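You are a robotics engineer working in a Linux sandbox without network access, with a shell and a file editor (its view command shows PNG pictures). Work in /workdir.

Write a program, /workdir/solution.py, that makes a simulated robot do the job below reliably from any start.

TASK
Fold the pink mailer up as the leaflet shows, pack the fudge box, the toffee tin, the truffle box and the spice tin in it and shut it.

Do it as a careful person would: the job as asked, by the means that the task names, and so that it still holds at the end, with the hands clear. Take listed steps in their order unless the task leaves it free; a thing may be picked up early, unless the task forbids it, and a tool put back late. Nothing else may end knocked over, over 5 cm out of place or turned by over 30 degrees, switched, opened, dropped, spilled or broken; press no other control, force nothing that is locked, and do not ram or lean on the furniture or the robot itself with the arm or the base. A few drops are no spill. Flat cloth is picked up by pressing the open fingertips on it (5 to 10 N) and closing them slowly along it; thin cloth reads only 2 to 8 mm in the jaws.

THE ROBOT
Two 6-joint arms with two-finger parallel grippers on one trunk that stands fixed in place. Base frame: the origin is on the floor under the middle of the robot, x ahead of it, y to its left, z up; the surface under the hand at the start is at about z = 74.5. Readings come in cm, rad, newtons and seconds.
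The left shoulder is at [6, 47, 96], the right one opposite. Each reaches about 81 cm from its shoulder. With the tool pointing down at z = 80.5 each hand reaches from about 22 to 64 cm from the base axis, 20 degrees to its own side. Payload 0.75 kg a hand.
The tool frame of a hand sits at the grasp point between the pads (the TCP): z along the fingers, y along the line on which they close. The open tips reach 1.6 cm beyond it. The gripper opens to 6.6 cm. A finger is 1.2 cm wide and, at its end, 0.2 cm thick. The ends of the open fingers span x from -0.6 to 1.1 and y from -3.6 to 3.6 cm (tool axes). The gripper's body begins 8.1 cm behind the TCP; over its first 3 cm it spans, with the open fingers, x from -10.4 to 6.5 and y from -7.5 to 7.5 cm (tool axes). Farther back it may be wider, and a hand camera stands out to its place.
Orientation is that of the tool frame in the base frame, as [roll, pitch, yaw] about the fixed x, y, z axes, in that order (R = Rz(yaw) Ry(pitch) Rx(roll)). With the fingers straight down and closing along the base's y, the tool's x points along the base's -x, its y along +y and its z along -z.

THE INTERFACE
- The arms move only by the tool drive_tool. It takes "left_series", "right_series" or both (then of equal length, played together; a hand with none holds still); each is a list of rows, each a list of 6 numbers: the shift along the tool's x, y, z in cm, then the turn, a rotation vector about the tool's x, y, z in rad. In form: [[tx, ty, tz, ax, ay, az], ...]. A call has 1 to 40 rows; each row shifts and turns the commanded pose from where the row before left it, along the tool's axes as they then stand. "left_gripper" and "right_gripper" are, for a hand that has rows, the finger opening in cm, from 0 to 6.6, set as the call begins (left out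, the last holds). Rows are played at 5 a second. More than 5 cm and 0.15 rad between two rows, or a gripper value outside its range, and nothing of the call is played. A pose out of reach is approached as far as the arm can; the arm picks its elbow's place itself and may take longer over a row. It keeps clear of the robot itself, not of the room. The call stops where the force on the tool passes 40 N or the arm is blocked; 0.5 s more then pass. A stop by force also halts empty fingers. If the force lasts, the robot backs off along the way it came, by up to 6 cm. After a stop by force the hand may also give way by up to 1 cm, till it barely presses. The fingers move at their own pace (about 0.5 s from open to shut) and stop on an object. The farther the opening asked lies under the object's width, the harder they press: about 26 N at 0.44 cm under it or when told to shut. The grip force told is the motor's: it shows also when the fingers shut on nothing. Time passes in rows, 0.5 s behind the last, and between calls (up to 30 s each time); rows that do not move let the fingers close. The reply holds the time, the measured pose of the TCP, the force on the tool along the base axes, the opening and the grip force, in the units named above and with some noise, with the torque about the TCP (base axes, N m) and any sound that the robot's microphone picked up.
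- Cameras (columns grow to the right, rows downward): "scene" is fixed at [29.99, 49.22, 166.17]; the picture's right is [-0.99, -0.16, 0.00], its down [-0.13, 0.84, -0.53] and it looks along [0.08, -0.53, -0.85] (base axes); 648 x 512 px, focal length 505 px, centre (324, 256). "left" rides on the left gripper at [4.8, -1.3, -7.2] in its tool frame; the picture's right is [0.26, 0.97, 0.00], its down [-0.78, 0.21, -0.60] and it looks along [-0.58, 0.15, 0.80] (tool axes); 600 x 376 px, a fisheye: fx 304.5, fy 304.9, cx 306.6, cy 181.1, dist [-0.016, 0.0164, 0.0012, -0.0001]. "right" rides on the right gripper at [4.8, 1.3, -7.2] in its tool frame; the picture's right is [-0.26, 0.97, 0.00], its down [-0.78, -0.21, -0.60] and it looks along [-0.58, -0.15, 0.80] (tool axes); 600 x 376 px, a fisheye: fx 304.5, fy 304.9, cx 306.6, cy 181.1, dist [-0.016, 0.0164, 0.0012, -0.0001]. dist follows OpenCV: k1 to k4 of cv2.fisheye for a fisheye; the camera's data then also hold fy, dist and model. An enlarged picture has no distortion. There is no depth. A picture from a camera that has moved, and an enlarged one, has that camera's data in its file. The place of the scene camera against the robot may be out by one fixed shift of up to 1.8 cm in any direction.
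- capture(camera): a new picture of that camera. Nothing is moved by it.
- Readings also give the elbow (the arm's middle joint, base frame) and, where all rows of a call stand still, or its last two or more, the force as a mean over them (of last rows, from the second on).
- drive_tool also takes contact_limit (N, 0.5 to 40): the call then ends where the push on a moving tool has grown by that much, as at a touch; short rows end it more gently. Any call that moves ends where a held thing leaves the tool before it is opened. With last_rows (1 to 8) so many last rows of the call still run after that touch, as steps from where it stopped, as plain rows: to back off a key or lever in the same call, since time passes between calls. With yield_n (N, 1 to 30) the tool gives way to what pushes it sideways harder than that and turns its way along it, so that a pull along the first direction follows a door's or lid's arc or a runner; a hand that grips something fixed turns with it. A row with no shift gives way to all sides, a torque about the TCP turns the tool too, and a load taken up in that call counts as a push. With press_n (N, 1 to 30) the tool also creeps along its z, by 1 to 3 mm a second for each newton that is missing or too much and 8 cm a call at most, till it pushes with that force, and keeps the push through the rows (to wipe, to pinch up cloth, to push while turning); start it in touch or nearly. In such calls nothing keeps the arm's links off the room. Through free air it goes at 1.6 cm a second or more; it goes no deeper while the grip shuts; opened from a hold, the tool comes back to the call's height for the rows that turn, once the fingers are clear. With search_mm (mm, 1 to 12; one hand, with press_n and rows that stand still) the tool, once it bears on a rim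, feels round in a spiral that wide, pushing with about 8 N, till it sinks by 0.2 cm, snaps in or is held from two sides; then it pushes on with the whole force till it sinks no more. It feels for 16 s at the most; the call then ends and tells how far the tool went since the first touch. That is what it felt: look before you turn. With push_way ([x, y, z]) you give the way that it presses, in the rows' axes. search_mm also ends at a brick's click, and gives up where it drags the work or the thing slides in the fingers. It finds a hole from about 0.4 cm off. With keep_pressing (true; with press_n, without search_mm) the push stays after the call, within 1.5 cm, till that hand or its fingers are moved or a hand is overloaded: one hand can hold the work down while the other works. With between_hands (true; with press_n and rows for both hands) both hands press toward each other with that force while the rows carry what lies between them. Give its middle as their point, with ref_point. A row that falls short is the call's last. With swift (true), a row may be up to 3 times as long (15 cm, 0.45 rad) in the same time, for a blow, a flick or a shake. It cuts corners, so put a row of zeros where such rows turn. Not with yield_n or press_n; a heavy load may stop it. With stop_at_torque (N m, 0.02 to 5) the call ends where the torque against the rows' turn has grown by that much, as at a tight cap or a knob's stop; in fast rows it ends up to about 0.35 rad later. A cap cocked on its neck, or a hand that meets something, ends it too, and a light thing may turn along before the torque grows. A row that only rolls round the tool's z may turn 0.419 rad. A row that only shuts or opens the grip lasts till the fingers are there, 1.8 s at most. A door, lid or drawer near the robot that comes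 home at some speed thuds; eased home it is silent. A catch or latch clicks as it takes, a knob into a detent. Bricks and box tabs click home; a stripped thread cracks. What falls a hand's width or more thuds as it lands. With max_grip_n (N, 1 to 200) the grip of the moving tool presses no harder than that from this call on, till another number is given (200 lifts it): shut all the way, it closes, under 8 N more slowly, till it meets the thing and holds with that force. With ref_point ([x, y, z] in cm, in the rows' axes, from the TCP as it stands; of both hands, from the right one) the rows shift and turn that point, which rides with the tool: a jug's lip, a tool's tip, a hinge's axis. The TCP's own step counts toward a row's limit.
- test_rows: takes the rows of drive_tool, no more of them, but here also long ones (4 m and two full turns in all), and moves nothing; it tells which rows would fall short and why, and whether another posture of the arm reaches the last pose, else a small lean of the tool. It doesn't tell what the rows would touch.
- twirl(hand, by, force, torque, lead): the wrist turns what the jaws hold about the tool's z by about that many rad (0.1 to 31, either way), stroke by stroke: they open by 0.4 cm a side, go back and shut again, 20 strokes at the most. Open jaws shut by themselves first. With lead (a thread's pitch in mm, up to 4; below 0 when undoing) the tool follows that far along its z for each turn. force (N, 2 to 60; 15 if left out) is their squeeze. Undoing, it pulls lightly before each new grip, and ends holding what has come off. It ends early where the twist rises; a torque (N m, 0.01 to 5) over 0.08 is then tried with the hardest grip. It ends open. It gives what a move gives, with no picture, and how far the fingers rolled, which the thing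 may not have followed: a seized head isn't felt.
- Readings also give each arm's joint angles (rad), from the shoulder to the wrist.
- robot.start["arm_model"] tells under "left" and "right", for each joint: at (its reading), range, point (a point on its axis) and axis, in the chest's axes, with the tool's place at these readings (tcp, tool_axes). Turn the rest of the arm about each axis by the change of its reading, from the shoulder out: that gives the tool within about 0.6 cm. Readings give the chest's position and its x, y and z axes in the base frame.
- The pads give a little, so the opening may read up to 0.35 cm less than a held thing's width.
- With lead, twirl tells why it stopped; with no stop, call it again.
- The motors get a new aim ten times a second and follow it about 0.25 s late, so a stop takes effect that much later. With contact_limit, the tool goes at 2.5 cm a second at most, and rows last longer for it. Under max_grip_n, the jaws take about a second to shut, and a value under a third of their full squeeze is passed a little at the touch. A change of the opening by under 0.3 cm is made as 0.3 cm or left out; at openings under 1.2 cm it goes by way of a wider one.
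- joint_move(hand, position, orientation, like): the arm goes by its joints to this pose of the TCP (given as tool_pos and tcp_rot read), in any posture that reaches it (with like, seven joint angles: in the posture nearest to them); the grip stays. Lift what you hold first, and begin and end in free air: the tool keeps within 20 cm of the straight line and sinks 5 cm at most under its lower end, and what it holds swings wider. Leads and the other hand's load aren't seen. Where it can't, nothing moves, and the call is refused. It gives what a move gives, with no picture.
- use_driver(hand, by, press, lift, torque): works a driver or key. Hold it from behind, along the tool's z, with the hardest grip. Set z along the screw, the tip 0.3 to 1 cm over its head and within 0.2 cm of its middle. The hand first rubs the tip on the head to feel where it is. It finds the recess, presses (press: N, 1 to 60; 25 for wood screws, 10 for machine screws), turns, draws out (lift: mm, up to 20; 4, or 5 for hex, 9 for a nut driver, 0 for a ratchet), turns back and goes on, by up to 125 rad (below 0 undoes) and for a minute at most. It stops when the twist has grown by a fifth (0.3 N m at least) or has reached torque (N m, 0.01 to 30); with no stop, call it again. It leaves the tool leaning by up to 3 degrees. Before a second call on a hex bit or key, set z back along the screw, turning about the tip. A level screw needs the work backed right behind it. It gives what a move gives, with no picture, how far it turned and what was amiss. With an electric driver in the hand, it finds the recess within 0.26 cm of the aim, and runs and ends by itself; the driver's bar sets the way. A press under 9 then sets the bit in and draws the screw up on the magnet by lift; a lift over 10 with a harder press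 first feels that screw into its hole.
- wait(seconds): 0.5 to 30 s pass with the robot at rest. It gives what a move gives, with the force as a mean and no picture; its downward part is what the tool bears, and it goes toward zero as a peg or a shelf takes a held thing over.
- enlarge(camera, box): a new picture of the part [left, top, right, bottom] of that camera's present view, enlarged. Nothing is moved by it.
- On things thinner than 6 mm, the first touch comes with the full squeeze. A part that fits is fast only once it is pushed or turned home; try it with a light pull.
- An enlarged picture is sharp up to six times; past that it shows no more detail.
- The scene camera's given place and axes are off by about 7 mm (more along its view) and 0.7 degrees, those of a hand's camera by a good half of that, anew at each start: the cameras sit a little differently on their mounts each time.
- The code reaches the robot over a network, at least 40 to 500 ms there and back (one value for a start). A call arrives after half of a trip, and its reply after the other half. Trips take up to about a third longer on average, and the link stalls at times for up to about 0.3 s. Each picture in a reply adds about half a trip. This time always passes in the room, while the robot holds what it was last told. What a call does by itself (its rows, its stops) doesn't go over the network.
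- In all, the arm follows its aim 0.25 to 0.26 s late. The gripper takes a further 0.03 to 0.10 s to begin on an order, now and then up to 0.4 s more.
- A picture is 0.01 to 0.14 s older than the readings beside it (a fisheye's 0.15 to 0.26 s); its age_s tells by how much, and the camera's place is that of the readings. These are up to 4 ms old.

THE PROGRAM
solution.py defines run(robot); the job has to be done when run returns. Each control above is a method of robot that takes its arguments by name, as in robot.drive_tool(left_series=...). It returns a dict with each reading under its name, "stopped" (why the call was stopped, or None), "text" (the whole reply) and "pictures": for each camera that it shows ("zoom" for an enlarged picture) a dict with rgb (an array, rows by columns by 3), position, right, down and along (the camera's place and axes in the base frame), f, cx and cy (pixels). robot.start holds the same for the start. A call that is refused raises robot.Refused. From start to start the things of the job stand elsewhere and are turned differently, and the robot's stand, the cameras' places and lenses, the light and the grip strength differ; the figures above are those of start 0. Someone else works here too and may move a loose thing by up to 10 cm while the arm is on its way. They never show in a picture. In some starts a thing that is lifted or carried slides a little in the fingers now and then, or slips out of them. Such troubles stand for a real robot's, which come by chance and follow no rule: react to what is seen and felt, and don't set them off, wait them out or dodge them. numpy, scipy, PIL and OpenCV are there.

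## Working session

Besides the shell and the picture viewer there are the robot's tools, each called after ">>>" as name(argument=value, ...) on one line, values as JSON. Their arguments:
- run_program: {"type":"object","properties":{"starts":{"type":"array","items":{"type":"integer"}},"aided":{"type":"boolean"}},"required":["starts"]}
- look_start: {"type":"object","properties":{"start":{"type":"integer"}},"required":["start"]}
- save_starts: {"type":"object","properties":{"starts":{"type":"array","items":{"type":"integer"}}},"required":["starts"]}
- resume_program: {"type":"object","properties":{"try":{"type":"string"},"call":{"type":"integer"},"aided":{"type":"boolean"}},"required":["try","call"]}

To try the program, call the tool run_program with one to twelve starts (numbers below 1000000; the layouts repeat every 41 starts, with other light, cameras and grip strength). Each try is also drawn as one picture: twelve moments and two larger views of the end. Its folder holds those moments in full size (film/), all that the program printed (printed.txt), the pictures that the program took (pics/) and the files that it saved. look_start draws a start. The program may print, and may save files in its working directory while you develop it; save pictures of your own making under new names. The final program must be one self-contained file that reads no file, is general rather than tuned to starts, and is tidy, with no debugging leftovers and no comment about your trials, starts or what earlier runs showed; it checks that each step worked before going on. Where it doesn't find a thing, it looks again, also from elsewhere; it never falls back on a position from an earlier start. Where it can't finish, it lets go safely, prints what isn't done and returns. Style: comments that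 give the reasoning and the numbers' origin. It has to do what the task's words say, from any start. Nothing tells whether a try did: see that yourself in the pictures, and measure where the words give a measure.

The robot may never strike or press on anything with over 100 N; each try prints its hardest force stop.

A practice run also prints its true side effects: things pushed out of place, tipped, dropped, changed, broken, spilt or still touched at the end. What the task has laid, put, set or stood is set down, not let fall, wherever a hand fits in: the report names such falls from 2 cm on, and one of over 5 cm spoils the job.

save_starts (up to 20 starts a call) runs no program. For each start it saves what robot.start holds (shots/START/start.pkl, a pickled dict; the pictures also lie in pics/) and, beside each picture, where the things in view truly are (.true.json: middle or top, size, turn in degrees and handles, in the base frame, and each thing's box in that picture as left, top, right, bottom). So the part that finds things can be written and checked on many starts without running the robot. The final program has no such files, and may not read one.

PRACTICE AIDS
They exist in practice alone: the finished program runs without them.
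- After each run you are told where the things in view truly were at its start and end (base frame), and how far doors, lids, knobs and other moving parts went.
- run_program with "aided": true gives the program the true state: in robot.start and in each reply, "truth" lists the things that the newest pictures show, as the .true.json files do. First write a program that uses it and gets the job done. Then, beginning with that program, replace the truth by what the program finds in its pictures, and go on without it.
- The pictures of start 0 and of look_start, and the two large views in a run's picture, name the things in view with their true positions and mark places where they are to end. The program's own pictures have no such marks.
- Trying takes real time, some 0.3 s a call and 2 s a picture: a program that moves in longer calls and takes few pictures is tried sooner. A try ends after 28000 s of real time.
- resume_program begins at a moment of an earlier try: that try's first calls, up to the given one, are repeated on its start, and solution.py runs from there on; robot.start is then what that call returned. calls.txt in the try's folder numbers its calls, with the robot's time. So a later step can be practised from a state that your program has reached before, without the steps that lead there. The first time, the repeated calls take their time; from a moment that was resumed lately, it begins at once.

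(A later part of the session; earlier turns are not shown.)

```bash
cd /workdir; cat dev/arm.py; cat dev/lid_p4.py; cat dev/lib.py
```

```text
from model import *
import re
from scipy.spatial import cKDTree
SIDES={'left':1,'right':-1}; OTHER={'left':'right','right':'left'}
def turn_vec(R): return Rot.from_matrix(R).as_rotvec()
def lean(s,tilt,az=90,roll=0): return rot(Z,s*(90-az))@rot(X,-s*tilt)@DOWN@rot(Z,s*roll)
def tip(side=0,g=0): return np.array([.25,side*(g/2+.06),1.6])
UPPER,BEND,FORE,HAND=30.585,.196,30.,19.98
LOW=np.array([-3.05,-1.82,.03,-3.05,.12,-3.05]); HIGH=np.array([3.05,1.22,3.11,3.05,2.2,3.05])
def spin(k,a):
    R=np.zeros(np.shape(a)+(3,3)); i,j=(k+1)%3,(k+2)%3
    R[...,k,k]=1; R[...,i,i]=R[...,j,j]=np.cos(a); R[...,j,i]=np.sin(a); R[...,i,j]=-np.sin(a); return R
def shoulder(s): return np.array([6.,47*s,96.])
def fk(s,q,joints=False):
    q=np.asarray(q); A=spin(2,q[...,0]); F=A@spin(1,q[...,1]+q[...,2])
    e=shoulder(s)+UPPER*(A@spin(1,q[...,1]+BEND))[...,2]; w=e+FORE*F[...,2]
    R=F@spin(2,q[...,3])@spin(1,q[...,4])@spin(2,q[...,5]); p=w+HAND*R[...,2]
    return (p,R,e,w) if joints else (p,R)
def ik(s,p,R):
    d=p-HAND*R[...,2]-shoulder(s); r=np.hypot(d[...,0],d[...,1]); a=np.arctan2(d[...,1],d[...,0])
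    c=(r**2+d[...,2]**2-UPPER**2-FORE**2)/(2*UPPER*FORE); e=np.arccos(np.clip(c,-1,1))
    b=np.arctan2(r,d[...,2])-np.arctan2(FORE*np.sin(e),UPPER+FORE*np.cos(e))
    W=np.swapaxes(spin(2,a)@spin(1,b+e),-1,-2)@R
    return np.stack([a,b-BEND,e+BEND,np.arctan2(W[...,1,2],W[...,0,2]),np.arccos(np.clip(W[...,2,2],-1,1)),np.arctan2(W[...,2,1],-W[...,2,0])],-1)
def margin(q):
    """least distance (rad) of a joint path to a limit, the straight wrist or the stretched elbow"""
    q=np.atleast_2d(q); m=min((q-LOW).min(),(HIGH-q).min(),q[:,2].min()-BEND-.15)
    return m if len(q)<2 or np.abs(np.diff(q,axis=0)).max()<2 else -1
def hand_balls(s,g):
    B=[]
    for sg in(1,-1):
        for d,xs,y,r in((1.2,(.2,),.35,.45),(2.4,(-.45,.6),.7,.55),(3.6,(-.9,.8),1.0,.7),(5,(-1.4,1.0),1.35,.9),(6.8,(-2,0,1.6),1.7,1.05),(8.3,(-1,1),1.7,1.1)):
            B+=[(x,sg*(g/2+y),1.6-d,r) for x in xs]
    B+=[(x,y,-8.7,1.6) for x in(-.8,.8) for y in np.linspace(-6.4,6.4,7)]
    B+=[(-9.3,y,-11.3,2.3) for y in(-.8,.8)]+[(-7.6,0,-12.7,2.5),(-4.5,0,-12.2,1.6),(5.3,-1.3*s,-8,1.5),(3.3,-s,-9,1.2),(0,0,-12,3.3),(0,0,-16,3.3),(0,0,-20,3.6)]
    return np.array(B)
def arm_balls(s,q,g):
    p,R,e,w=fk(s,np.atleast_2d(q),True); B=hand_balls(s,g); f=np.linspace(.15,1,6)[:,None]
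    return np.concatenate([p[:,None]+B[:,:3]@np.swapaxes(R,1,2),w[:,None]+f*(e-w)[:,None]],1),np.r_[B[:,3],np.full(6,4.)]
def panel_grid(step=.7):
    G={}
    for n in NAMES:
        poly=np.array(PANELS[n][3]); lo,hi=poly.min(0),poly.max(0)
        g=np.stack(np.meshgrid(*[np.linspace(a+.02,b-.02,int((b-a)/step)+2) for a,b in zip(lo,hi)]),-1).reshape(-1,2); g=np.r_[g[inside(poly,g)],poly]
        G[n]=np.c_[g,np.full(len(g),T/2)]
    return G
GRID=panel_grid()
def cloud(angs,skip=()):
    return np.vstack([GRID[n]@R.T+t for a in angs for n,(R,t) in frames(a).items() if n not in skip])
def between(a,b,step,turn):
    (p0,R0),(p,R)=a,b; w=turn_vec(R0.T@R); k=int(max(np.linalg.norm(p-p0)/step,np.linalg.norm(w)/turn)+1-1e-6) or 1
    return [(p0+(p-p0)*j/k,R0@Rot.from_rotvec(w*j/k).as_matrix()) for j in range(1,k+1)]
class Arm:
    def __init__(s,name,r):
        s.name=name; s.s=SIDES[name]
        s.lo=np.array([-3.5,-8,-13,-4.5,-2,-4])*1e-3; s.hi=np.array([3.5,30,4,4.5,8,4])*1e-3
        s.read(r); s.sync(); s.dp=np.zeros(3); s.dR=np.eye(3); s.g=s.open
    def read(s,r):
        s.q=ik(s.s,np.array(r[s.name+'_tool_pos']),Rot.from_euler('xyz',r[s.name+'_tcp_rot']).as_matrix()); s.open=r[s.name+'_opening']
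        s.F=np.array(r.get(s.name+'_mean force',r[s.name+'_wrist_force']))
    def sync(s): s.qc=s.q.copy(); s.qd=s.q.copy()
    def pose(s,q=None):
        p,R=fk(s.s,s.q if q is None else q); return p+s.dp,R@s.dR
    def ik(s,p,R): return ik(s.s,p-s.dp,R@s.dR.T)
    def line(s,poses,step=3.,start=None):
        last=s.pose(s.qd) if start is None else start; L=[]
        for pose,st in zip(poses,np.broadcast_to(step,len(poses))): L+=between(last,pose,st,.11); last=pose
        return s.ik(np.array([x[0] for x in L]),np.array([x[1] for x in L]))
STIFF=np.array([160,200,200,50,150,8.])
def loaded(s,Q,F,t):
    """aims at which the tool point t, held at the postures Q, pushes with the forces F"""
    at=lambda q:(lambda p,R:p+R@t)(*fk(s,q))
    J=(at(Q[:,None]+1e-5*np.eye(6))-at(Q)[:,None])*1e3
    return Q+(J*np.broadcast_to(F,(len(Q),3))[:,None]).sum(2)/STIFF
class Rig:
    def __init__(s,robot):
        s.robot=robot; s.r=robot.start; s.A={h:Arm(h,s.r) for h in SIDES}
        s.scene=robot.start['pictures'].get('scene') or s.cap('scene'); s.truth=robot.start.get("truth"); s.ang={n:0 for n in NAMES[1:]}; s.rng=np.random.default_rng(0)
        s.tree=None
    cap=Bot.cap; zoom=Bot.zoom
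    def play(s,paths,grip={},hold=1,learn=False,raw=False,again=3,**kw):
        """paths: hand -> joint angles, one row each"""
        n=max(len(q) for q in paths.values())+hold; plan={}; runs={}
        for h,Q in paths.items():
            a=s.A[h]
            if margin(np.r_[[a.qd],Q])<-.07 or (Q[:,2]<BEND+.01).any(): raise RuntimeError(f'{h} cannot reach {Q.min(0)} {Q.max(0)}')
            q=a.qd; o=a.qc-q; L=[]; run=np.zeros(6)
            for q2 in list(Q)+[Q[-1]]*(n-len(Q)):
                d=q2-q; o=np.clip(o+12*d,-a.hi,-a.lo); run=np.where(run*d>=0,run+d,d); q=q2; L.append((q,q if raw else q+o))
            plan[h]=L; runs[h]=run
        seq={h:[] for h in paths}; prev={h:fk(s.A[h].s,s.A[h].qc) for h in paths}
        for i in range(n):
            tgt={h:fk(s.A[h].s,plan[h][i][1]) for h in paths}
            k=max(len(between(prev[h],tgt[h],4.9,.148)) for h in paths)
            for h in paths:
                (p0,R0),(p,R)=prev[h],tgt[h]; w=turn_vec(R0.T@R)
                for j in range(1,k+1):
                    pj,Rj=p0+(p-p0)*j/k,R0@Rot.from_rotvec(w*j/k).as_matrix(); pp,Rp=prev[h]
                    seq[h].append(([float(x) for x in np.r_[Rp.T@(pj-pp),turn_vec(Rp.T@Rj)]],plan[h][i],i)); prev[h]=(pj,Rj)
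        N=len(seq[h])
        for a0 in range(0,N,40):
            args=dict(kw)
            for h in paths:
                args[h+'_series']=[x[0] for x in seq[h][a0:a0+40]]
                if h in grip: args[h+'_gripper']=s.A[h].g=grip[h]
            s.r=s.robot.drive_tool(**args)
            for a in s.A.values(): a.read(s.r)
            extra=[l for l in s.r['text'].split('\n') if not re.match(r'(stops so far|clock|left_|right_|chest|left joints|right joints)',l)]
            if extra: print('   NOTE',s.r['clock'],extra)
            for h in paths: a=s.A[h]; a.qd,a.qc=np.array(seq[h][min(N,a0+40)-1][1])
            if s.r['stopped']:
                for a in s.A.values(): a.sync()
                if 'left the tool' in s.r['stopped'] and again:
                    m=re.search(r'row (\d+)',s.r['stopped']); i=seq[h][min(N-1,a0+int(m.group(1))-1)][2]
                    return Rig.play(s,{h:Q[min(i,len(Q)-1):] for h,Q in paths.items()},grip,hold,learn,raw,again-1,**kw)
                return False
        if raw:
            for h in paths: s.A[h].qd=s.A[h].q.copy()
        if learn:
            for h in paths:
                a=s.A[h]; e=a.q-a.qc; run=runs[h]
                a.lo=np.where(run>.02,a.lo+.5*np.clip(e-a.lo,-.01,.01),a.lo); a.hi=np.where(run<-.02,a.hi+.5*np.clip(e-a.hi,-.01,.01),a.hi); a.hi=np.maximum(a.hi,a.lo); a.qd=a.q.copy()
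        return True
    def stroke(s,h,poses,step=1.,grip=None,**kw):
        return s.play({h:s.A[h].line(poses,step)},{} if grip is None else {h:grip},**kw)
    def gaps(s,h,Q,g,tree,other=True):
        """clearance (cm) at each posture: of the card, the furniture and the other arm"""
        a=s.A[h]; P,r=arm_balls(a.s,Q,g); P=P+a.dp
        d=np.minimum(tree.query(P,distance_upper_bound=12)[0],P[...,2]-74.5)
        d=np.minimum(d,np.hypot(np.maximum(P[...,0]-18.3,0),np.maximum(P[...,2]-81.4,0)))
        if other:
            o=s.A[OTHER[h]]; Po,ro=arm_balls(o.s,o.q,o.g)
            d=np.minimum(d,(np.linalg.norm(P[:,:,None]-Po[0]-o.dp,axis=3)-ro).min(2)-1)
        return (d-r).min(1)
    def joint_line(s,h,qs):
        Q=[]
        for q0,q1 in zip(qs,qs[1:]):
            f=np.linspace(0,1,41)[:,None]; L=q0+f*(q1-q0); p,R=fk(s.A[h].s,L)
            c=np.max([np.linalg.norm(np.diff(p,axis=0),axis=1)/4.2,np.linalg.norm(turn_vec(np.swapaxes(R[:-1],1,2)@R[1:]),axis=1)/.135,np.full(40,np.abs(q1-q0).max()/40/.2)],0)
            c=np.r_[0,np.cumsum(c)]; Q+=list(q0+np.interp(np.linspace(0,c[-1],int(c[-1])+2)[1:],c,f[:,0])[:,None]*(q1-q0))
        return np.array(Q)
    def route(s,h,goal,g,room=2.5):
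        a=s.A[h]; ends=np.array([a.q,goal]); e=s.gaps(h,ends,g,s.tree)-.3; pe,Re=fk(a.s,ends)
        def ok(Q):
            Q=np.r_[(Q+np.r_[[a.q],Q[:-1]])/2,Q]; p=fk(a.s,Q)[0]
            need=np.minimum(room,(e+.15*np.linalg.norm(p[:,None]-pe,axis=2)).min(1)); return (s.gaps(h,Q,g,s.tree)>=need).all()
        C=[s.joint_line(h,ends)]
        if ok(C[0]): return C[0]
        for i in range(300):
            out=[a.ik(p+a.dp-R[:,2]*s.rng.uniform(0,8)+Z*s.rng.uniform(0,8+i/15)+s.rng.normal(size=3)*i/60*[1,1,0],R@a.dR) for p,R in zip(pe,Re)]
            if min(margin(q) for q in out)>0: C.append(s.joint_line(h,[a.q]+[out[:1],out[1:],out][i%3]+[goal]))
        for Q in sorted(C[1:],key=len):
            if ok(Q): return Q
        raise RuntimeError(f'no way for {h}; ends {e}')
    def travel(s,h,pose,grip=None):
        a=s.A[h]; g=a.g if grip is None else grip; goal=a.ik(*pose)
        if margin(goal)<0: raise RuntimeError(f'{h} goal {goal}')
        return s.play({h:s.route(h,goal,max(g,a.g))},{h:g},learn=True)
SHORT={'left':'L','right':'R','outer wall':'OW','wall top':'WT','inner wall':'IW','front ear':'FE','back ear':'BE','lid wing':'WG','front wall':'FW','back wall':'BW','lid':'LID','tuck flap':'TF'}
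def short(n):
    n=n[12:]
    if n in SHORT: return SHORT[n]
    s,_,r=n.partition(' '); return SHORT.get(s,s)+SHORT.get(r,r)
class Dev(Rig):
    digits=0
    """development only: state from the truth"""
    def key(s): return f"/workdir/dev/states/{s.r['clock']}_{s.r['left_tool_pos'][0]}_{s.r['right_tool_pos'][1]}.pkl"
    def __init__(s,robot):
        s.robot=robot; s.r=robot.start
        if s.r['clock']>0:
            D='/workdir/dev/states/'; C=[pickle.load(open(D+f,'rb')) for f in os.listdir(D) if -.05<s.r['clock']-float(f.split('_')[0])<4]
            dist=lambda c:sum(np.abs(np.array(c['r'][h+'_tool_pos'])-s.r[h+'_tool_pos']).sum() for h in SIDES)+.05*(s.r['clock']-c['r']['clock'])
            c=min(C,key=dist); print('state',c['r']['clock'],round(dist(c),2)); s.__dict__.update(c); s.robot=robot; s.zoom(s.O+2*Z,20); s.absorb()
        else: Rig.__init__(s,robot); s.absorb()
    def play(s,*a,**k):
        ok=Rig.play(s,*a,**k)
        if 'Mock' not in str(type(s.robot)): pickle.dump({k:v for k,v in s.__dict__.items() if k not in('robot','tree')},open(s.key(),'wb'))
        return ok
    def absorb(s):
        for t in s.truth or []:
            if t['name']=='pink mailer': s.O,s.M=mailer([t]); s.info=f"[{t['centre']} yaw {t['yaw']+90:.0f} tilt {t['tilt']}]"
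            elif 'now' in t: s.ang[short(t['name'])]=t['now']
        s.tree=cKDTree(s.O+cloud([s.ang])@s.M.T)
    def at(s,P,R,t): return (s.O+s.M@(np.array(P,float)-R@t),s.M@R)
    def where(s,h,t): p,R=s.A[h].pose(); return s.M.T@(p+R@t-s.O)
    def on(s,n,ang,P): R,t=frames(ang)[n]; return R@np.array(P,float)+t
    def look(s,tag,h=None,t=None,cam='zoom',P=(2,0,6),rad=20,keep=False):
        if cam=='zoom': s.zoom(s.O+s.M@np.array(P,float),rad)
        else: s.cap(cam)
        O,M=s.O,s.M; s.absorb(); seen={short(t['name']) for t in s.truth or []}
        if keep: s.O,s.M=O,M
        print(tag,s.r['clock'],*((s.where(h,t),s.A[h].F.round()) if h else ()),s.info,s.angs(seen))
    show=None
    def angs(s,seen): return ' '.join(f"{k}={v:.0f}{'' if k in seen else '?'}" for k,v in s.ang.items() if (k in s.show if s.show else abs(v)>1.5))
    def press(s,spots,F=16):
        """spots: hand -> (point on the card in the mailer's frame, tool axes)"""
        t=tip()
        for h,(P,R) in spots.items(): s.travel(h,s.at(np.array(P)+2.5*Z,R,t),grip=0)
        Q={h:s.A[h].line([s.at(P,R,t)],.8) for h,(P,R) in spots.items()}
        s.play({h:np.r_[q,loaded(s.A[h].s,q[-1:],-F*Z*.5,t),loaded(s.A[h].s,q[-1:],-F*Z,t)] for h,q in Q.items()})
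        s.play({h:loaded(s.A[h].s,s.A[h].q[None],-F*Z,t) for h in Q},hold=0)
    def rise(s,*hands,by=3):
        s.play({h:s.A[h].ik(s.A[h].pose()[0]+np.outer([0,by/2,by],Z),s.A[h].pose()[1]) for h in hands},hold=0)
import sys; sys.path.insert(0,'/workdir/dev')
from job import *
def run(robot):
    b=Job(robot); b.show='LID LWG RWG TF'.split(); h='right'; a=b.A[h]; s=a.s; t=tip(); L=b.A['left']; U=b.M[:,0]
    def tell(tag,keep=True):
        b.look(f'{tag} {a.open} {a.F.round()} {L.F.round()}',P=(0,0,9),rad=13,keep=keep)
        for x in b.truth or []:
            if x['name'].endswith('tuck flap'):
                l=np.radians(np.arange(0,95,.5)); z=80.5+10.92*np.cos(l)+2.6*np.cos(l+np.radians(x['now'])); b.ang['LID']=np.abs(z-x['centre'][2]).argmin()*.5; print('    lid',b.ang['LID'])
    def pose(k):
        R=lean(s,k[3],0,0); f=-np.sign(R[0,1]); return b.at(point('TF',{'BW':89,'LID':k[0],'TF':k[1]},(22.42+k[2],0,-.1)),R,tip(f,k[4])),tip(f,k[4])
    G=3.4
    def wingtip(h,lam,wg,out=0,up=0):
        s=SIDES[h]; P=point(('L' if s>0 else 'R')+'WG',{'BW':89,'LID':lam,'LWG':wg,'RWG':wg},(19.7,s*10.35,0)); l=np.radians(lam)
        n=np.array([np.cos(l),0,np.sin(l)]); d=unit(n*2.1-s*Y*np.sqrt(G**2-2.1**2)); bk=np.array([0,s*d[2],-s*d[1]])
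        R=axes(-bk,y=d); R=R if R[0,0]<0 else axes(-bk,y=-d); tt=tip(-np.sign(R[:,1]@d),G)
        return b.at(P+s*Y*out+n*up,R,tt),tt,n
    for g in SIDES: b.travel(g,wingtip(g,32,82,2,2.5)[0],G)
    def go(K):
        Q={}
        for g in SIDES:
            A=b.A[g]; P=[wingtip(g,*k[:4]) for k in K]; q=A.ik(np.array([p[0][0] for p in P]),np.array([p[0][1] for p in P]))
            Q[g]=loaded(A.s,q,np.array([-A.s*Y*k[4]-p[2]*k[5] for k,p in zip(K,P)])@b.M.T,P[0][1])
        assert b.play(Q)
    go([(32,82,1.5,1.5,0,0),(32,82,1,.7,0,0),(32,82,.5,.3,0,0),(32,85,0,.2,2,0),(32,88,0,0,4,0),(32,90,0,0,6,0),(33,90,0,0,6,1)]); tell('pushed')
    go([(l,90,0,0,6,2) for l in np.arange(35,51,3)]); tell('50')
    go([(l,90,0,0,5,2) for l in np.arange(53,69,3)]); tell('68')
    go([(68,88,0,0,3,2),(68,88,0,0,0,2),(68,88,.4,0,0,2),(68,88,.9,0,0,2),(68,88,1.2,0,0,2)]); tell('out')
    go([(68,88,1.2,x,0,0) for x in(0,.4,.8,1.3,2,3)]); tell('off',False)
    lam=b.ang['LID']
    if lam<45 and b.truth is not None and 'Mock' not in str(type(robot)): return
    lam=max(lam,52)
    P=np.array([6.8,1.5,3.5]); RL=lean(1,55,112,0)
    b.travel('left',b.at(P+[2,0,0]-3*RL[:,2],RL,t),0); b.follow('left',[P+[2,0,0],P],RL,t,.8); ql=L.ik(*b.at(P,RL,t))
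    K=np.array([(lam,30,4.2,12,6.6,0),(lam,60,4.2,15,6.6,0),(lam,85,4.1,20,6.6,1),(lam+1,100,4,22,6.6,3),(lam+2,110,3.8,25,6.6,4),(lam+2,110,3.8,25,4.6,4),
       (66,110,3.6,24,4.6,4),(75,104,2,12,4.6,2),(86,88,.2,0,4.6,0)])
    far=cKDTree([[0,0,0]])
    b.travel(h,pose(K[0])[0],6.6); last=pose(K[0])[0]
    for i,k in enumerate(K[1:],1):
        p,tt=pose(k); q=a.line([p],1.,last); last=p; ph=np.radians(k[0]+k[1]); F=np.linspace(K[i-1,5],k[5],len(q)+1)[1:]; n=b.M@[-np.cos(ph),0,-np.sin(ph)]
        assert b.play({h:loaded(s,q,np.outer(F,n),tt),'left':loaded(1,np.tile(ql,(len(q),1)),np.outer(-F*max(0,-np.cos(ph)),U),t)},{h:k[4]})
        if i>1: tell(k[:2])
    b.rise(h,by=6); tell('free',False)
import numpy as np, json, os, time, cv2, pickle
from scipy.spatial.transform import Rotation as Rot
np.set_printoptions(precision=2,suppress=True,linewidth=160)
def unit(v):
    v=np.asarray(v,float); return v/np.linalg.norm(v)
def axes(z,x=None,y=None):
    z=unit(z)
    if x is not None:
        x=unit(np.asarray(x,float)-z*np.dot(x,z)); y=np.cross(z,x)
    else:
        y=unit(np.asarray(y,float)-z*np.dot(y,z)); x=np.cross(y,z)
    return np.c_[x,y,z]
def rot(axis,deg): return Rot.from_rotvec(unit(axis)*np.radians(deg)).as_matrix()
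def project(c,P):
    q=(np.atleast_2d(P)-np.array(c['position']))@np.array([c['right'],c['down'],c['along']]).T
    if c.get('model')=='fisheye':
        r=np.hypot(q[:,0],q[:,1]); th=np.arctan2(r,q[:,2]); k=c['dist']
        s=th*(1+k[0]*th**2+k[1]*th**4+k[2]*th**6+k[3]*th**8)/np.maximum(r,1e-9)
        return np.c_[c['cx']+c['f']*q[:,0]*s,c['cy']+c['fy']*q[:,1]*s]
    return np.c_[c['cx']+c['f']*q[:,0]/q[:,2],c['cy']+c['f']*q[:,1]/q[:,2]]
class Bot:
    def __init__(s,robot):
        s.robot=robot; s.r=robot.start; s.cmd={h:s.pose(h) for h in('left','right')}
        s.scene=robot.start['pictures'].get('scene') or s.cap('scene')
    def pose(s,h): return np.array(s.r[h+'_tool_pos']),Rot.from_euler('xyz',s.r[h+'_tcp_rot']).as_matrix()
    def force(s,h): return np.array(s.r.get(h+'_mean force',s.r[h+'_wrist_force']))
    def cap(s,c):
        r=s.robot.capture(camera=c); s.truth=r.get('truth'); return r['pictures'][c]
    def zoom(s,P,rad):
        p=project(s.scene,P)[0]; w=rad*s.scene['f']/np.linalg.norm(np.array(P)-s.scene['position'])
        b=[max(0,p[0]-w*1.26),max(0,p[1]-w),min(648,p[0]+w*1.26),min(512,p[1]+w)]
        r=s.robot.enlarge(camera='scene',box=[int(x) for x in b]); s.truth=r.get('truth'); return r['pictures']['zoom']
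    def drive(s,paths,grip={},step=3.,turn=.12,hold=1,**kw):
        """paths: hand -> list of (p,R) way points, the same number for each hand"""
        poses={h:[] for h in paths}; n=len(next(iter(paths.values())))
        last=dict(s.cmd)
        for i in range(n):
            k=1
            for h in paths:
                p,R=paths[h][i]; p0,R0=last[h]
                k=max(k,int(np.ceil(max(np.linalg.norm(p-p0)/step,np.linalg.norm(Rot.from_matrix(R0.T@R).as_rotvec())/turn)-1e-6)))
            for h in paths:
                p,R=paths[h][i]; p=np.array(p,float); p0,R0=last[h]; w=Rot.from_matrix(R0.T@R).as_rotvec()
                poses[h]+=[(p0+(p-p0)*j/k,R0@Rot.from_rotvec(w*j/k).as_matrix()) for j in range(1,k+1)]
                last[h]=(p,R)
        for h in paths: poses[h]+=[poses[h][-1]]*hold
        N=len(poses[h])
        for a in range(0,N,40):
            args=dict(kw)
            for h in paths:
                rows=[]; p0,R0=s.cmd[h]
                for p,R in poses[h][a:a+40]:
                    rows.append([float(x) for x in np.r_[R0.T@(p-p0),Rot.from_matrix(R0.T@R).as_rotvec()]]); p0,R0=p,R
                args[h+'_series']=rows
                if h in grip: args[h+'_gripper']=grip[h]
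            s.r=s.robot.drive_tool(**args); s.truth=s.r.get('truth')
            if 'sound' in s.r['text'] or 'hear' in s.r['text']: print('   SOUND',[l for l in s.r['text'].split('\n') if 'sound' in l or 'hear' in l])
            if s.r['stopped']:
                import re
                m=re.search(r'row (\d+)',s.r['stopped']); i=a+int(m.group(1))-1 if m else min(N,a+40)-1
                if 'changed by as much' not in s.r['stopped']: print('   STOP',s.r['stopped'])
                for h in paths:
                    i=min(i,N-1); p,R=poses[h][i]; p0=poses[h][i-1][0] if i>a else s.cmd[h][0]
                    d=p-p0
                    if np.linalg.norm(d)>1e-6:
                        d=unit(d); p=p+d*np.dot(s.pose(h)[0]-p,d)
                    s.cmd[h]=(p,R)
                return False
            for h in paths: s.cmd[h]=poses[h][min(N,a+40)-1]
        return True
    def go(s,h,p=None,R=None,grip=None,**kw):
        p=s.cmd[h][0] if p is None else np.array(p,float); R=s.cmd[h][1] if R is None else R
        return s.drive({h:[(p,R)]},{} if grip is None else {h:grip},**kw)
    def by(s,h,d,**kw): return s.go(h,s.cmd[h][0]+np.array(d,float),**kw)
    def show(s,h,tag=''):
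        p,R=s.pose(h); print(f"{tag} t={s.r['clock']} {h} p={p} err={p-s.cmd[h][0]} rerr={np.degrees(Rot.from_matrix(R@s.cmd[h][1].T).as_rotvec())} F={s.force(h)} open={s.r[h+'_opening']}")
    def angles(s):
        o=[]
        for t in s.truth or []:
            if t['name']=='pink mailer': o.append(f"[{t['centre']} yaw {t['yaw']} tilt {t['tilt']}]")
            elif 'now' in t and abs(t['now'])>.5: o.append(''.join(w[0] for w in t['name'].split()[2:]).upper()+f"={t['now']}")
        return ' '.join(o)
def mailer(truth):
    t=[t for t in truth if t['name']=='pink mailer'][0]
    return np.array([t['centre'][0],t['centre'][1],74.5]),rot([0,0,1],t['yaw']+90)
TIP=np.array([0.25,0,1.6])
DOWN=np.diag([-1.,1,-1])
X,Y,Z=np.eye(3)
class Chain:
    def __init__(s,m,chest):
        s.q0=np.array(m['at']); s.pt=np.array(m['point'])+chest; s.ax=np.array(m['axis']); s.tcp=np.array(m['tcp'])+chest
        u,_,vt=np.linalg.svd(np.array(m['tool_axes']).T); s.R0=u@vt; s.use=[0,1,3,4,5,6]; s.range=np.array(m['range'])[s.use]
    def fk(s,q):
        R=np.eye(3); t=np.zeros(3); P=[];A=[]
        for k,j in enumerate(s.use):
            P.append(R@s.pt[j]+t); A.append(R@unit(s.ax[j]))
            Q=Rot.from_rotvec(unit(s.ax[j])*(q[k]-s.q0[j])).as_matrix()
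            t=t+R@(s.pt[j]-Q@s.pt[j]); R=R@Q
        p=R@s.tcp+t; A=np.array(A); P=np.array(P)
        return p,R@s.R0,np.r_[np.cross(A,p-P).T,A.T]
    def ik(s,p,R,q):
        q=np.array(q,float)
        for i in range(40):
            p1,R1,J=s.fk(q); e=np.r_[p-p1,20*Rot.from_matrix(R@R1.T).as_rotvec()]; J[3:]*=20
            if np.abs(e).max()<1e-3: break
            d=np.linalg.solve(J.T@J+.05*np.eye(6),J.T@e); q=np.clip(q+d/max(1,np.abs(d).max()/.4),s.range[:,0],s.range[:,1])
        return q,np.linalg.norm(e)
```

```bash
cd /workdir; cat tools/cal2.py; cat dev/model.py
```

```text
import sys; sys.path.insert(0,'/workdir/dev')
from job import *
def geo(s,q):
    p,R,e,w=fk(s,q,True); A=spin(2,q[0]); F=A@spin(1,q[1]+q[2]); G=F@spin(2,q[3])
    ax=np.array([Z,A[:,1],A[:,1],F[:,2],G[:,1],R[:,2]]); pt=np.array([shoulder(s),shoulder(s),e,w,w,w])
    ms=[(1.,(shoulder(s)+e)/2,1),(.7,(e+w)/2,2),(.9,w+11*R[:,2]-1.0*R[:,0],5)]
    tq=np.array([sum(m*np.cross(c-pt[j],-9.8*Z)@ax[j]/100 for m,c,k in ms if k>=j) for j in range(6)])
    return p,R,ax,pt,tq
for k in(3,11):
  D=[x for x in pickle.load(open(f'dev/calfit{k}.pkl','rb')) if x['n']>90 and x['med']<.9]
  for model in('none','off','off+cam','off+cam+flex','off+cam+flex+dir','off+cam+flex+sign'):
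    rows=[]
    for x in D:
        s=SIDES[x['h']]; p,R,ax,pt,tq=geo(s,x['q']); M,O=x['M'],x['O']; Jq=np.r_[np.cross(ax,p-pt).T,ax.T]
        cp=p+R@[4.8,-1.3*s,-7.2]; Jc=np.c_[np.r_[R,0*R],np.r_[np.cross(R.T,p-cp).T,R]]
        Jb=np.c_[np.r_[np.eye(3),np.zeros((3,3))],np.r_[np.cross(Z,p-O),Z]]
        arm=np.c_[Jq*.03*('off' in model),Jc*np.r_[[.25]*3,[.005]*3]*('cam' in model),Jq*tq*np.array([.005,.005,.005,.02,.02,.05])*('flex' in model),Jq*np.sign(x['q']-x['q0'])*.01*('dir' in model),Jq*np.tanh(tq/.05)*.01*('sign' in model)]
        J=np.c_[arm*(s>0),arm*(s<0),Jb*[.05,.05,.05,.006]]; B=np.kron(np.eye(2),M.T); rows.append((B@J,x['x'],x['H'],B))
    C0=np.diag([.05]*3+[.002]*3)**2; n=rows[0][0].shape[1]; W=[np.linalg.inv(np.linalg.inv(H)+C0) for _,_,H,_ in rows]; w=np.ones(len(rows))
    for it in range(5):
        A=np.eye(n)+sum(wi*J.T@Wi@J for (J,*_),Wi,wi in zip(rows,W,w)); g=sum(wi*J.T@Wi@e for (J,e,*_),Wi,wi in zip(rows,W,w)); th=np.linalg.solve(A,g)
        r=np.array([e-J@th for J,e,*_ in rows]); chi=np.array([ri@Wi@ri for ri,Wi in zip(r,W)]); w=1/(1+chi/(3*np.median(chi)))
    print(k,model,len(D),'chi',np.median(chi).round(1),'pos',np.median(np.abs(r[:,:3]),0),'rot',np.degrees(np.median(np.abs(r[:,3:]),0)))
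    if model in('off+cam+flex+dir','off+cam'):
        for o in(0,30): print('   off',np.degrees(th[o:o+6]*.03),'cam',th[o+6:o+9]*.25,np.degrees(th[o+9:o+12]*.005),'flex',th[o+12:o+18],'dir',np.degrees(th[o+18:o+24]*.01))
from lib import *
from scipy.ndimage import map_coordinates
T=0.3
def mirror(poly): return [(u,-v) for u,v in poly[::-1]]
def both(half): return half+mirror(half)
EAR=[(6.0,9.0),(11.27,9.0),(11.09,11.77),(9.69,14.23),(6.4,14.23),(6.0,13.83)]
LEFT={ # name: parent, hinge point (u,v), outward direction (u,v), outline, hinge edges omitted by rule
 'OW':('base',(0,9.3),(0,1),[(-5.65,9.3),(5.65,9.3),(5.82,9.9),(5.82,15.1),(-5.82,15.1),(-5.82,9.9)]),
 'WT':('OW',(0,15.1),(0,1),[(-5.4,15.1),(5.4,15.1),(5.37,15.8),(-5.37,15.8)]),
 'IW':('WT',(0,15.8),(0,1),[(-5.37,15.8),(5.37,15.8),(5.08,21.35),(4.0,21.35),(2.0,21.35),(-2.0,21.35),(-4.0,21.35),(-5.08,21.35)]),
 'BE':('BW',(0,9.0),(0,1),EAR),
 'FE':('FW',(0,9.0),(0,1),[(-u,v) for u,v in EAR[::-1]]),
 'WG':('LID',(0,8.15),(0,1),[(11.75,8.15),(21.75,8.15),(20.08,13.05),(16.4,13.05),(15.0,12.25),(13.8,11.4),(12.9,10.57),(12.25,9.75),(11.85,8.93)]),
}
PANELS={'base':(None,None,None,both([(5.65,9.3),(-5.65,9.3)])),
 'FW':('base',(-5.65,0),(-1,0),both([(-5.65,9.0),(-11.48,9.0),(-11.48,1.05),(-10.74,.74),(-10.43,.01)])),
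 'BW':('base',(5.65,0),(1,0),both([(11.5,9.0),(5.65,9.0)])),
 'LID':('BW',(11.5,0),(1,0),both([(22.42,8.15),(11.5,8.15)])),
 'TF':('LID',(22.42,0),(1,0),both([(27.65,5.6),(27.48,6.4),(27.0,7.1),(26.3,7.57),(25.5,7.73),(22.42,7.73)]))}
for side,sg in(('L',1),('R',-1)):
    for n,(par,hp,d,poly) in LEFT.items():
        PANELS[side+n]=(side+par if par in LEFT else par,(hp[0],sg*hp[1]),(d[0],sg*d[1]),poly if sg>0 else mirror(poly))
SLOTS=[[(a*1.8,b*8.42),(a*4.16,b*8.42),(a*4.16,b*8.89),(a*1.8,b*8.89)] for a in(1,-1) for b in(1,-1)]
NAMES=list(PANELS)
def inside(poly,pts):
    poly=np.asarray(poly); a=poly[None]; b=np.roll(poly,-1,0)[None]; x=pts[:,:1]; y=pts[:,1:2]
    with np.errstate(divide='ignore',invalid='ignore'):
        hit=((a[...,1]>y)!=(b[...,1]>y))&(x<a[...,0]+(y-a[...,1])*(b[...,0]-a[...,0])/(b[...,1]-a[...,1]))
    return hit.sum(1)%2==1
def frames(ang):
    F={'base':(np.eye(3),np.zeros(3))}
    for n in NAMES[1:]:
        par,hp,d,_=PANELS[n]; Q=rot([d[1],-d[0],0],ang.get(n,0.)); h=np.array([hp[0],hp[1],T/2]); R,t=F[par]
        F[n]=(R@Q,t+R@(h-Q@h))
    return F
def edge_samples(step=.35):
    S=[]
    for k,n in enumerate(NAMES):
        polys=[(PANELS[n][3],1)]+([(s,-1) for s in SLOTS] if n=='base' else [])
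        for poly,sg in polys:
            p=np.array(poly,float); q=np.roll(p,-1,0); sg*=np.sign((p[:,0]*q[:,1]-p[:,1]*q[:,0]).sum())
            for a,b in zip(p,q):
                L=np.linalg.norm(b-a); t=(b-a)/L; o=sg*np.array([t[1],-t[0]])
                if L<.4: continue
                m=max(1,int(L/step))
                for s in (np.arange(m)+.5)/m:
                    x=a+(b-a)*s
                    if n[1:]=='IW' and abs(x[1])>21.3 and 1.9<abs(x[0])<4.1: continue
                    hinge=any(inside(PANELS[j][3],(x+.05*o)[None])[0] for j in NAMES if j!=n)
                    if not hinge: S.append([k,*x,*t,*o])
    return np.array(S)
EDGE=edge_samples()
def edges3d(ang,eye,F=None,sel=None):
    """outline of the face that each panel shows to the eye: points, tangents, outward directions"""
    F=F or frames(ang); E=EDGE if sel is None else EDGE[sel]; k=E[:,0].astype(int)
    R=np.array([F[n][0] for n in NAMES]); t=np.array([F[n][1] for n in NAMES])
    h=np.einsum('ki,ki->k',eye-t,R[:,:,2])
    loc=np.c_[E[:,1:3],np.where(h>T/2,T,0)[k]]
    P=np.einsum('nij,nj->ni',R[k],loc)+t[k]
    return P,np.einsum('nij,nj->ni',R[k][:,:,:2],E[:,3:5]),np.einsum('nij,nj->ni',R[k][:,:,:2],E[:,5:7])
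def hits(F,eye,P):
    """for each panel, the share of the way from the eye to each point at which the ray meets it (inf if not)"""
    out=np.full((len(NAMES),len(P)),np.inf)
    for k,n in enumerate(NAMES):
        R,t=F[n]; e=(eye-t)@R; q=(P-t)@R; w=T if e[2]>T/2 else 0
        with np.errstate(divide='ignore',invalid='ignore'): s=(w-e[2])/(q[:,2]-e[2])
        x=e[:2]+s[:,None]*(q[:,:2]-e[:2]); ok=(s>0)&inside(PANELS[n][3],np.nan_to_num(x))
        out[k,ok]=s[ok]
    return out
def moved(c,R,t):
    """the camera c as seen in a frame whose pose in the base frame is R, t"""
    c=dict(c); c['position']=R.T@(np.array(c['position'])-t)
    for a in('right','down','along'): c[a]=R.T@np.array(c[a])
    return c
def nudged(c,x,about):
    c=dict(c); Q=Rot.from_rotvec(x[3:6]).as_matrix(); c['position']=about+Q@(c['position']-about)+x[:3]
    for a in('right','down','along'): c[a]=Q@c[a]
    return c
def pinkness(rgb,sigma=.8):
    a=np.log(cv2.GaussianBlur(rgb.astype(np.float32),(0,0),sigma)+25); return a[...,0]+a[...,2]-2*a[...,1],a.mean(2)
def draw(c,ang,im=None,col=(0,255,0),sc=1):
    im=cv2.resize(c['rgb'][:,:,::-1],None,fx=sc,fy=sc) if im is None else im
    F=frames(ang); P,_,_=edges3d(ang,c['position'],F); H=hits(F,c['position'],P); H[EDGE[:,0].astype(int),np.arange(len(P))]=np.inf
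    for p in project(c,P[H.min(0)>.995]): cv2.circle(im,(int(p[0]*sc*4-2),int(p[1]*sc*4-2)),3,col,-1,shift=2)
    return im
def fit_flat(c,about,ranges=(40,30,20,12,8,5,3,3),ang={}):
    m,lum=pinkness(c['rgb']); Hh,Ww=m.shape; x=np.zeros(6); c0=c
    for r in ranges:
        c=nudged(c0,x,about); P,Tn,On=edges3d(ang,c['position']); p=project(c,P)
        t=project(c,P+.05*Tn)-p; n=np.c_[t[:,1],-t[:,0]]; n/=np.linalg.norm(n,axis=1)[:,None]; n*=np.sign(((project(c,P+.05*On)-p)*n).sum(1))[:,None]
        ok=(p[:,0]>3)&(p[:,0]<Ww-3)&(p[:,1]>3)&(p[:,1]<Hh-3)
        if r>8: ok&=(hits(frames(ang),c['position'],P+On*.6).min(0)==np.inf)
        s=np.arange(-r-2,r+2.1,.5); Q=p[ok,None]+s[None,:,None]*n[ok,None]-.5
        v=map_coordinates(m,[Q[...,1],Q[...,0]],order=1,mode='nearest'); l=map_coordinates(lum,[Q[...,1],Q[...,0]],order=1,mode='nearest')
        g=(v[:,:-4]-v[:,4:])*(np.minimum(l[:,:-4],np.roll(l,-6,1)[:,4:])>4.5)*(v[:,:-4]>.05); s=s[2:-2]
        k=(g*np.exp(-.5*(s/r)**2)).argmax(1); i=np.arange(len(k)); w=np.clip(g[i,k]/.1,0,1)*(g[i,k]>.03)
        kk=np.clip(k,1,len(s)-2); a,b_,d=g[i,kk-1],g[i,kk],g[i,kk+1]; off=s[kk]+.25*np.clip((a-d)/np.minimum(a-2*b_+d,-1e-6),-1,1)
        J=np.stack([((project(nudged(c0,x+1e-4*e,about),P[ok])-p[ok])*n[ok]).sum(1)/1e-4 for e in np.eye(6)],1)
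        pr=np.diag(1/np.array([.7,.7,.7,.07,.07,.07])**2); dx=np.zeros(6); sg=max(.5,r/5)
        for it in range(6):
            res=off-J@dx; ww=w/(1+(res/(sg*(3 if it<2 else 1)))**2)/sg**2/6
            dx=np.linalg.solve(J.T@(J*ww[:,None])+pr,J.T@(ww*off)-pr@x)
        x=x+dx
    fit_flat.H=J.T@(J*ww[:,None]); fit_flat.x=x+np.linalg.solve(fit_flat.H+1e-6*np.eye(6),pr@x)
    return nudged(c0,x,about),x,int(((np.abs(res)<1)&(w>0)).sum()),np.median(np.abs(res[w>0]))
```

```bash
cd /workdir; ls runs | tail -30; ls runs/106*; ls runs/089*; cat runs/089*/calls.txt | head -5; ls runs/089*/pics | wc -l; du -sh runs
```

```text
080_start5
081_start5
082_start5
083_start5
084_start5
085_start5
086_start5
087_start5
088_start5
089_start5
090_start5
091_start5
092_start5
093_start5
094_start5
095_start5
096_start5
097_start5
098_start5
099_start5
100_start5
101_start5
102_start5
103_start5
104_start5
105_start5
106_start5
107_start11
107_start14
107_start3
calls.txt
film
film.png
pics
printed.txt
solution.py
calls.txt
film
film.png
pics
printed.txt
solution.py
1 4.0 s drive_tool
2 6.0 s drive_tool
3 6.8 s drive_tool
4 12.4 s drive_tool
5 13.9 s drive_tool
28
967M	runs
```

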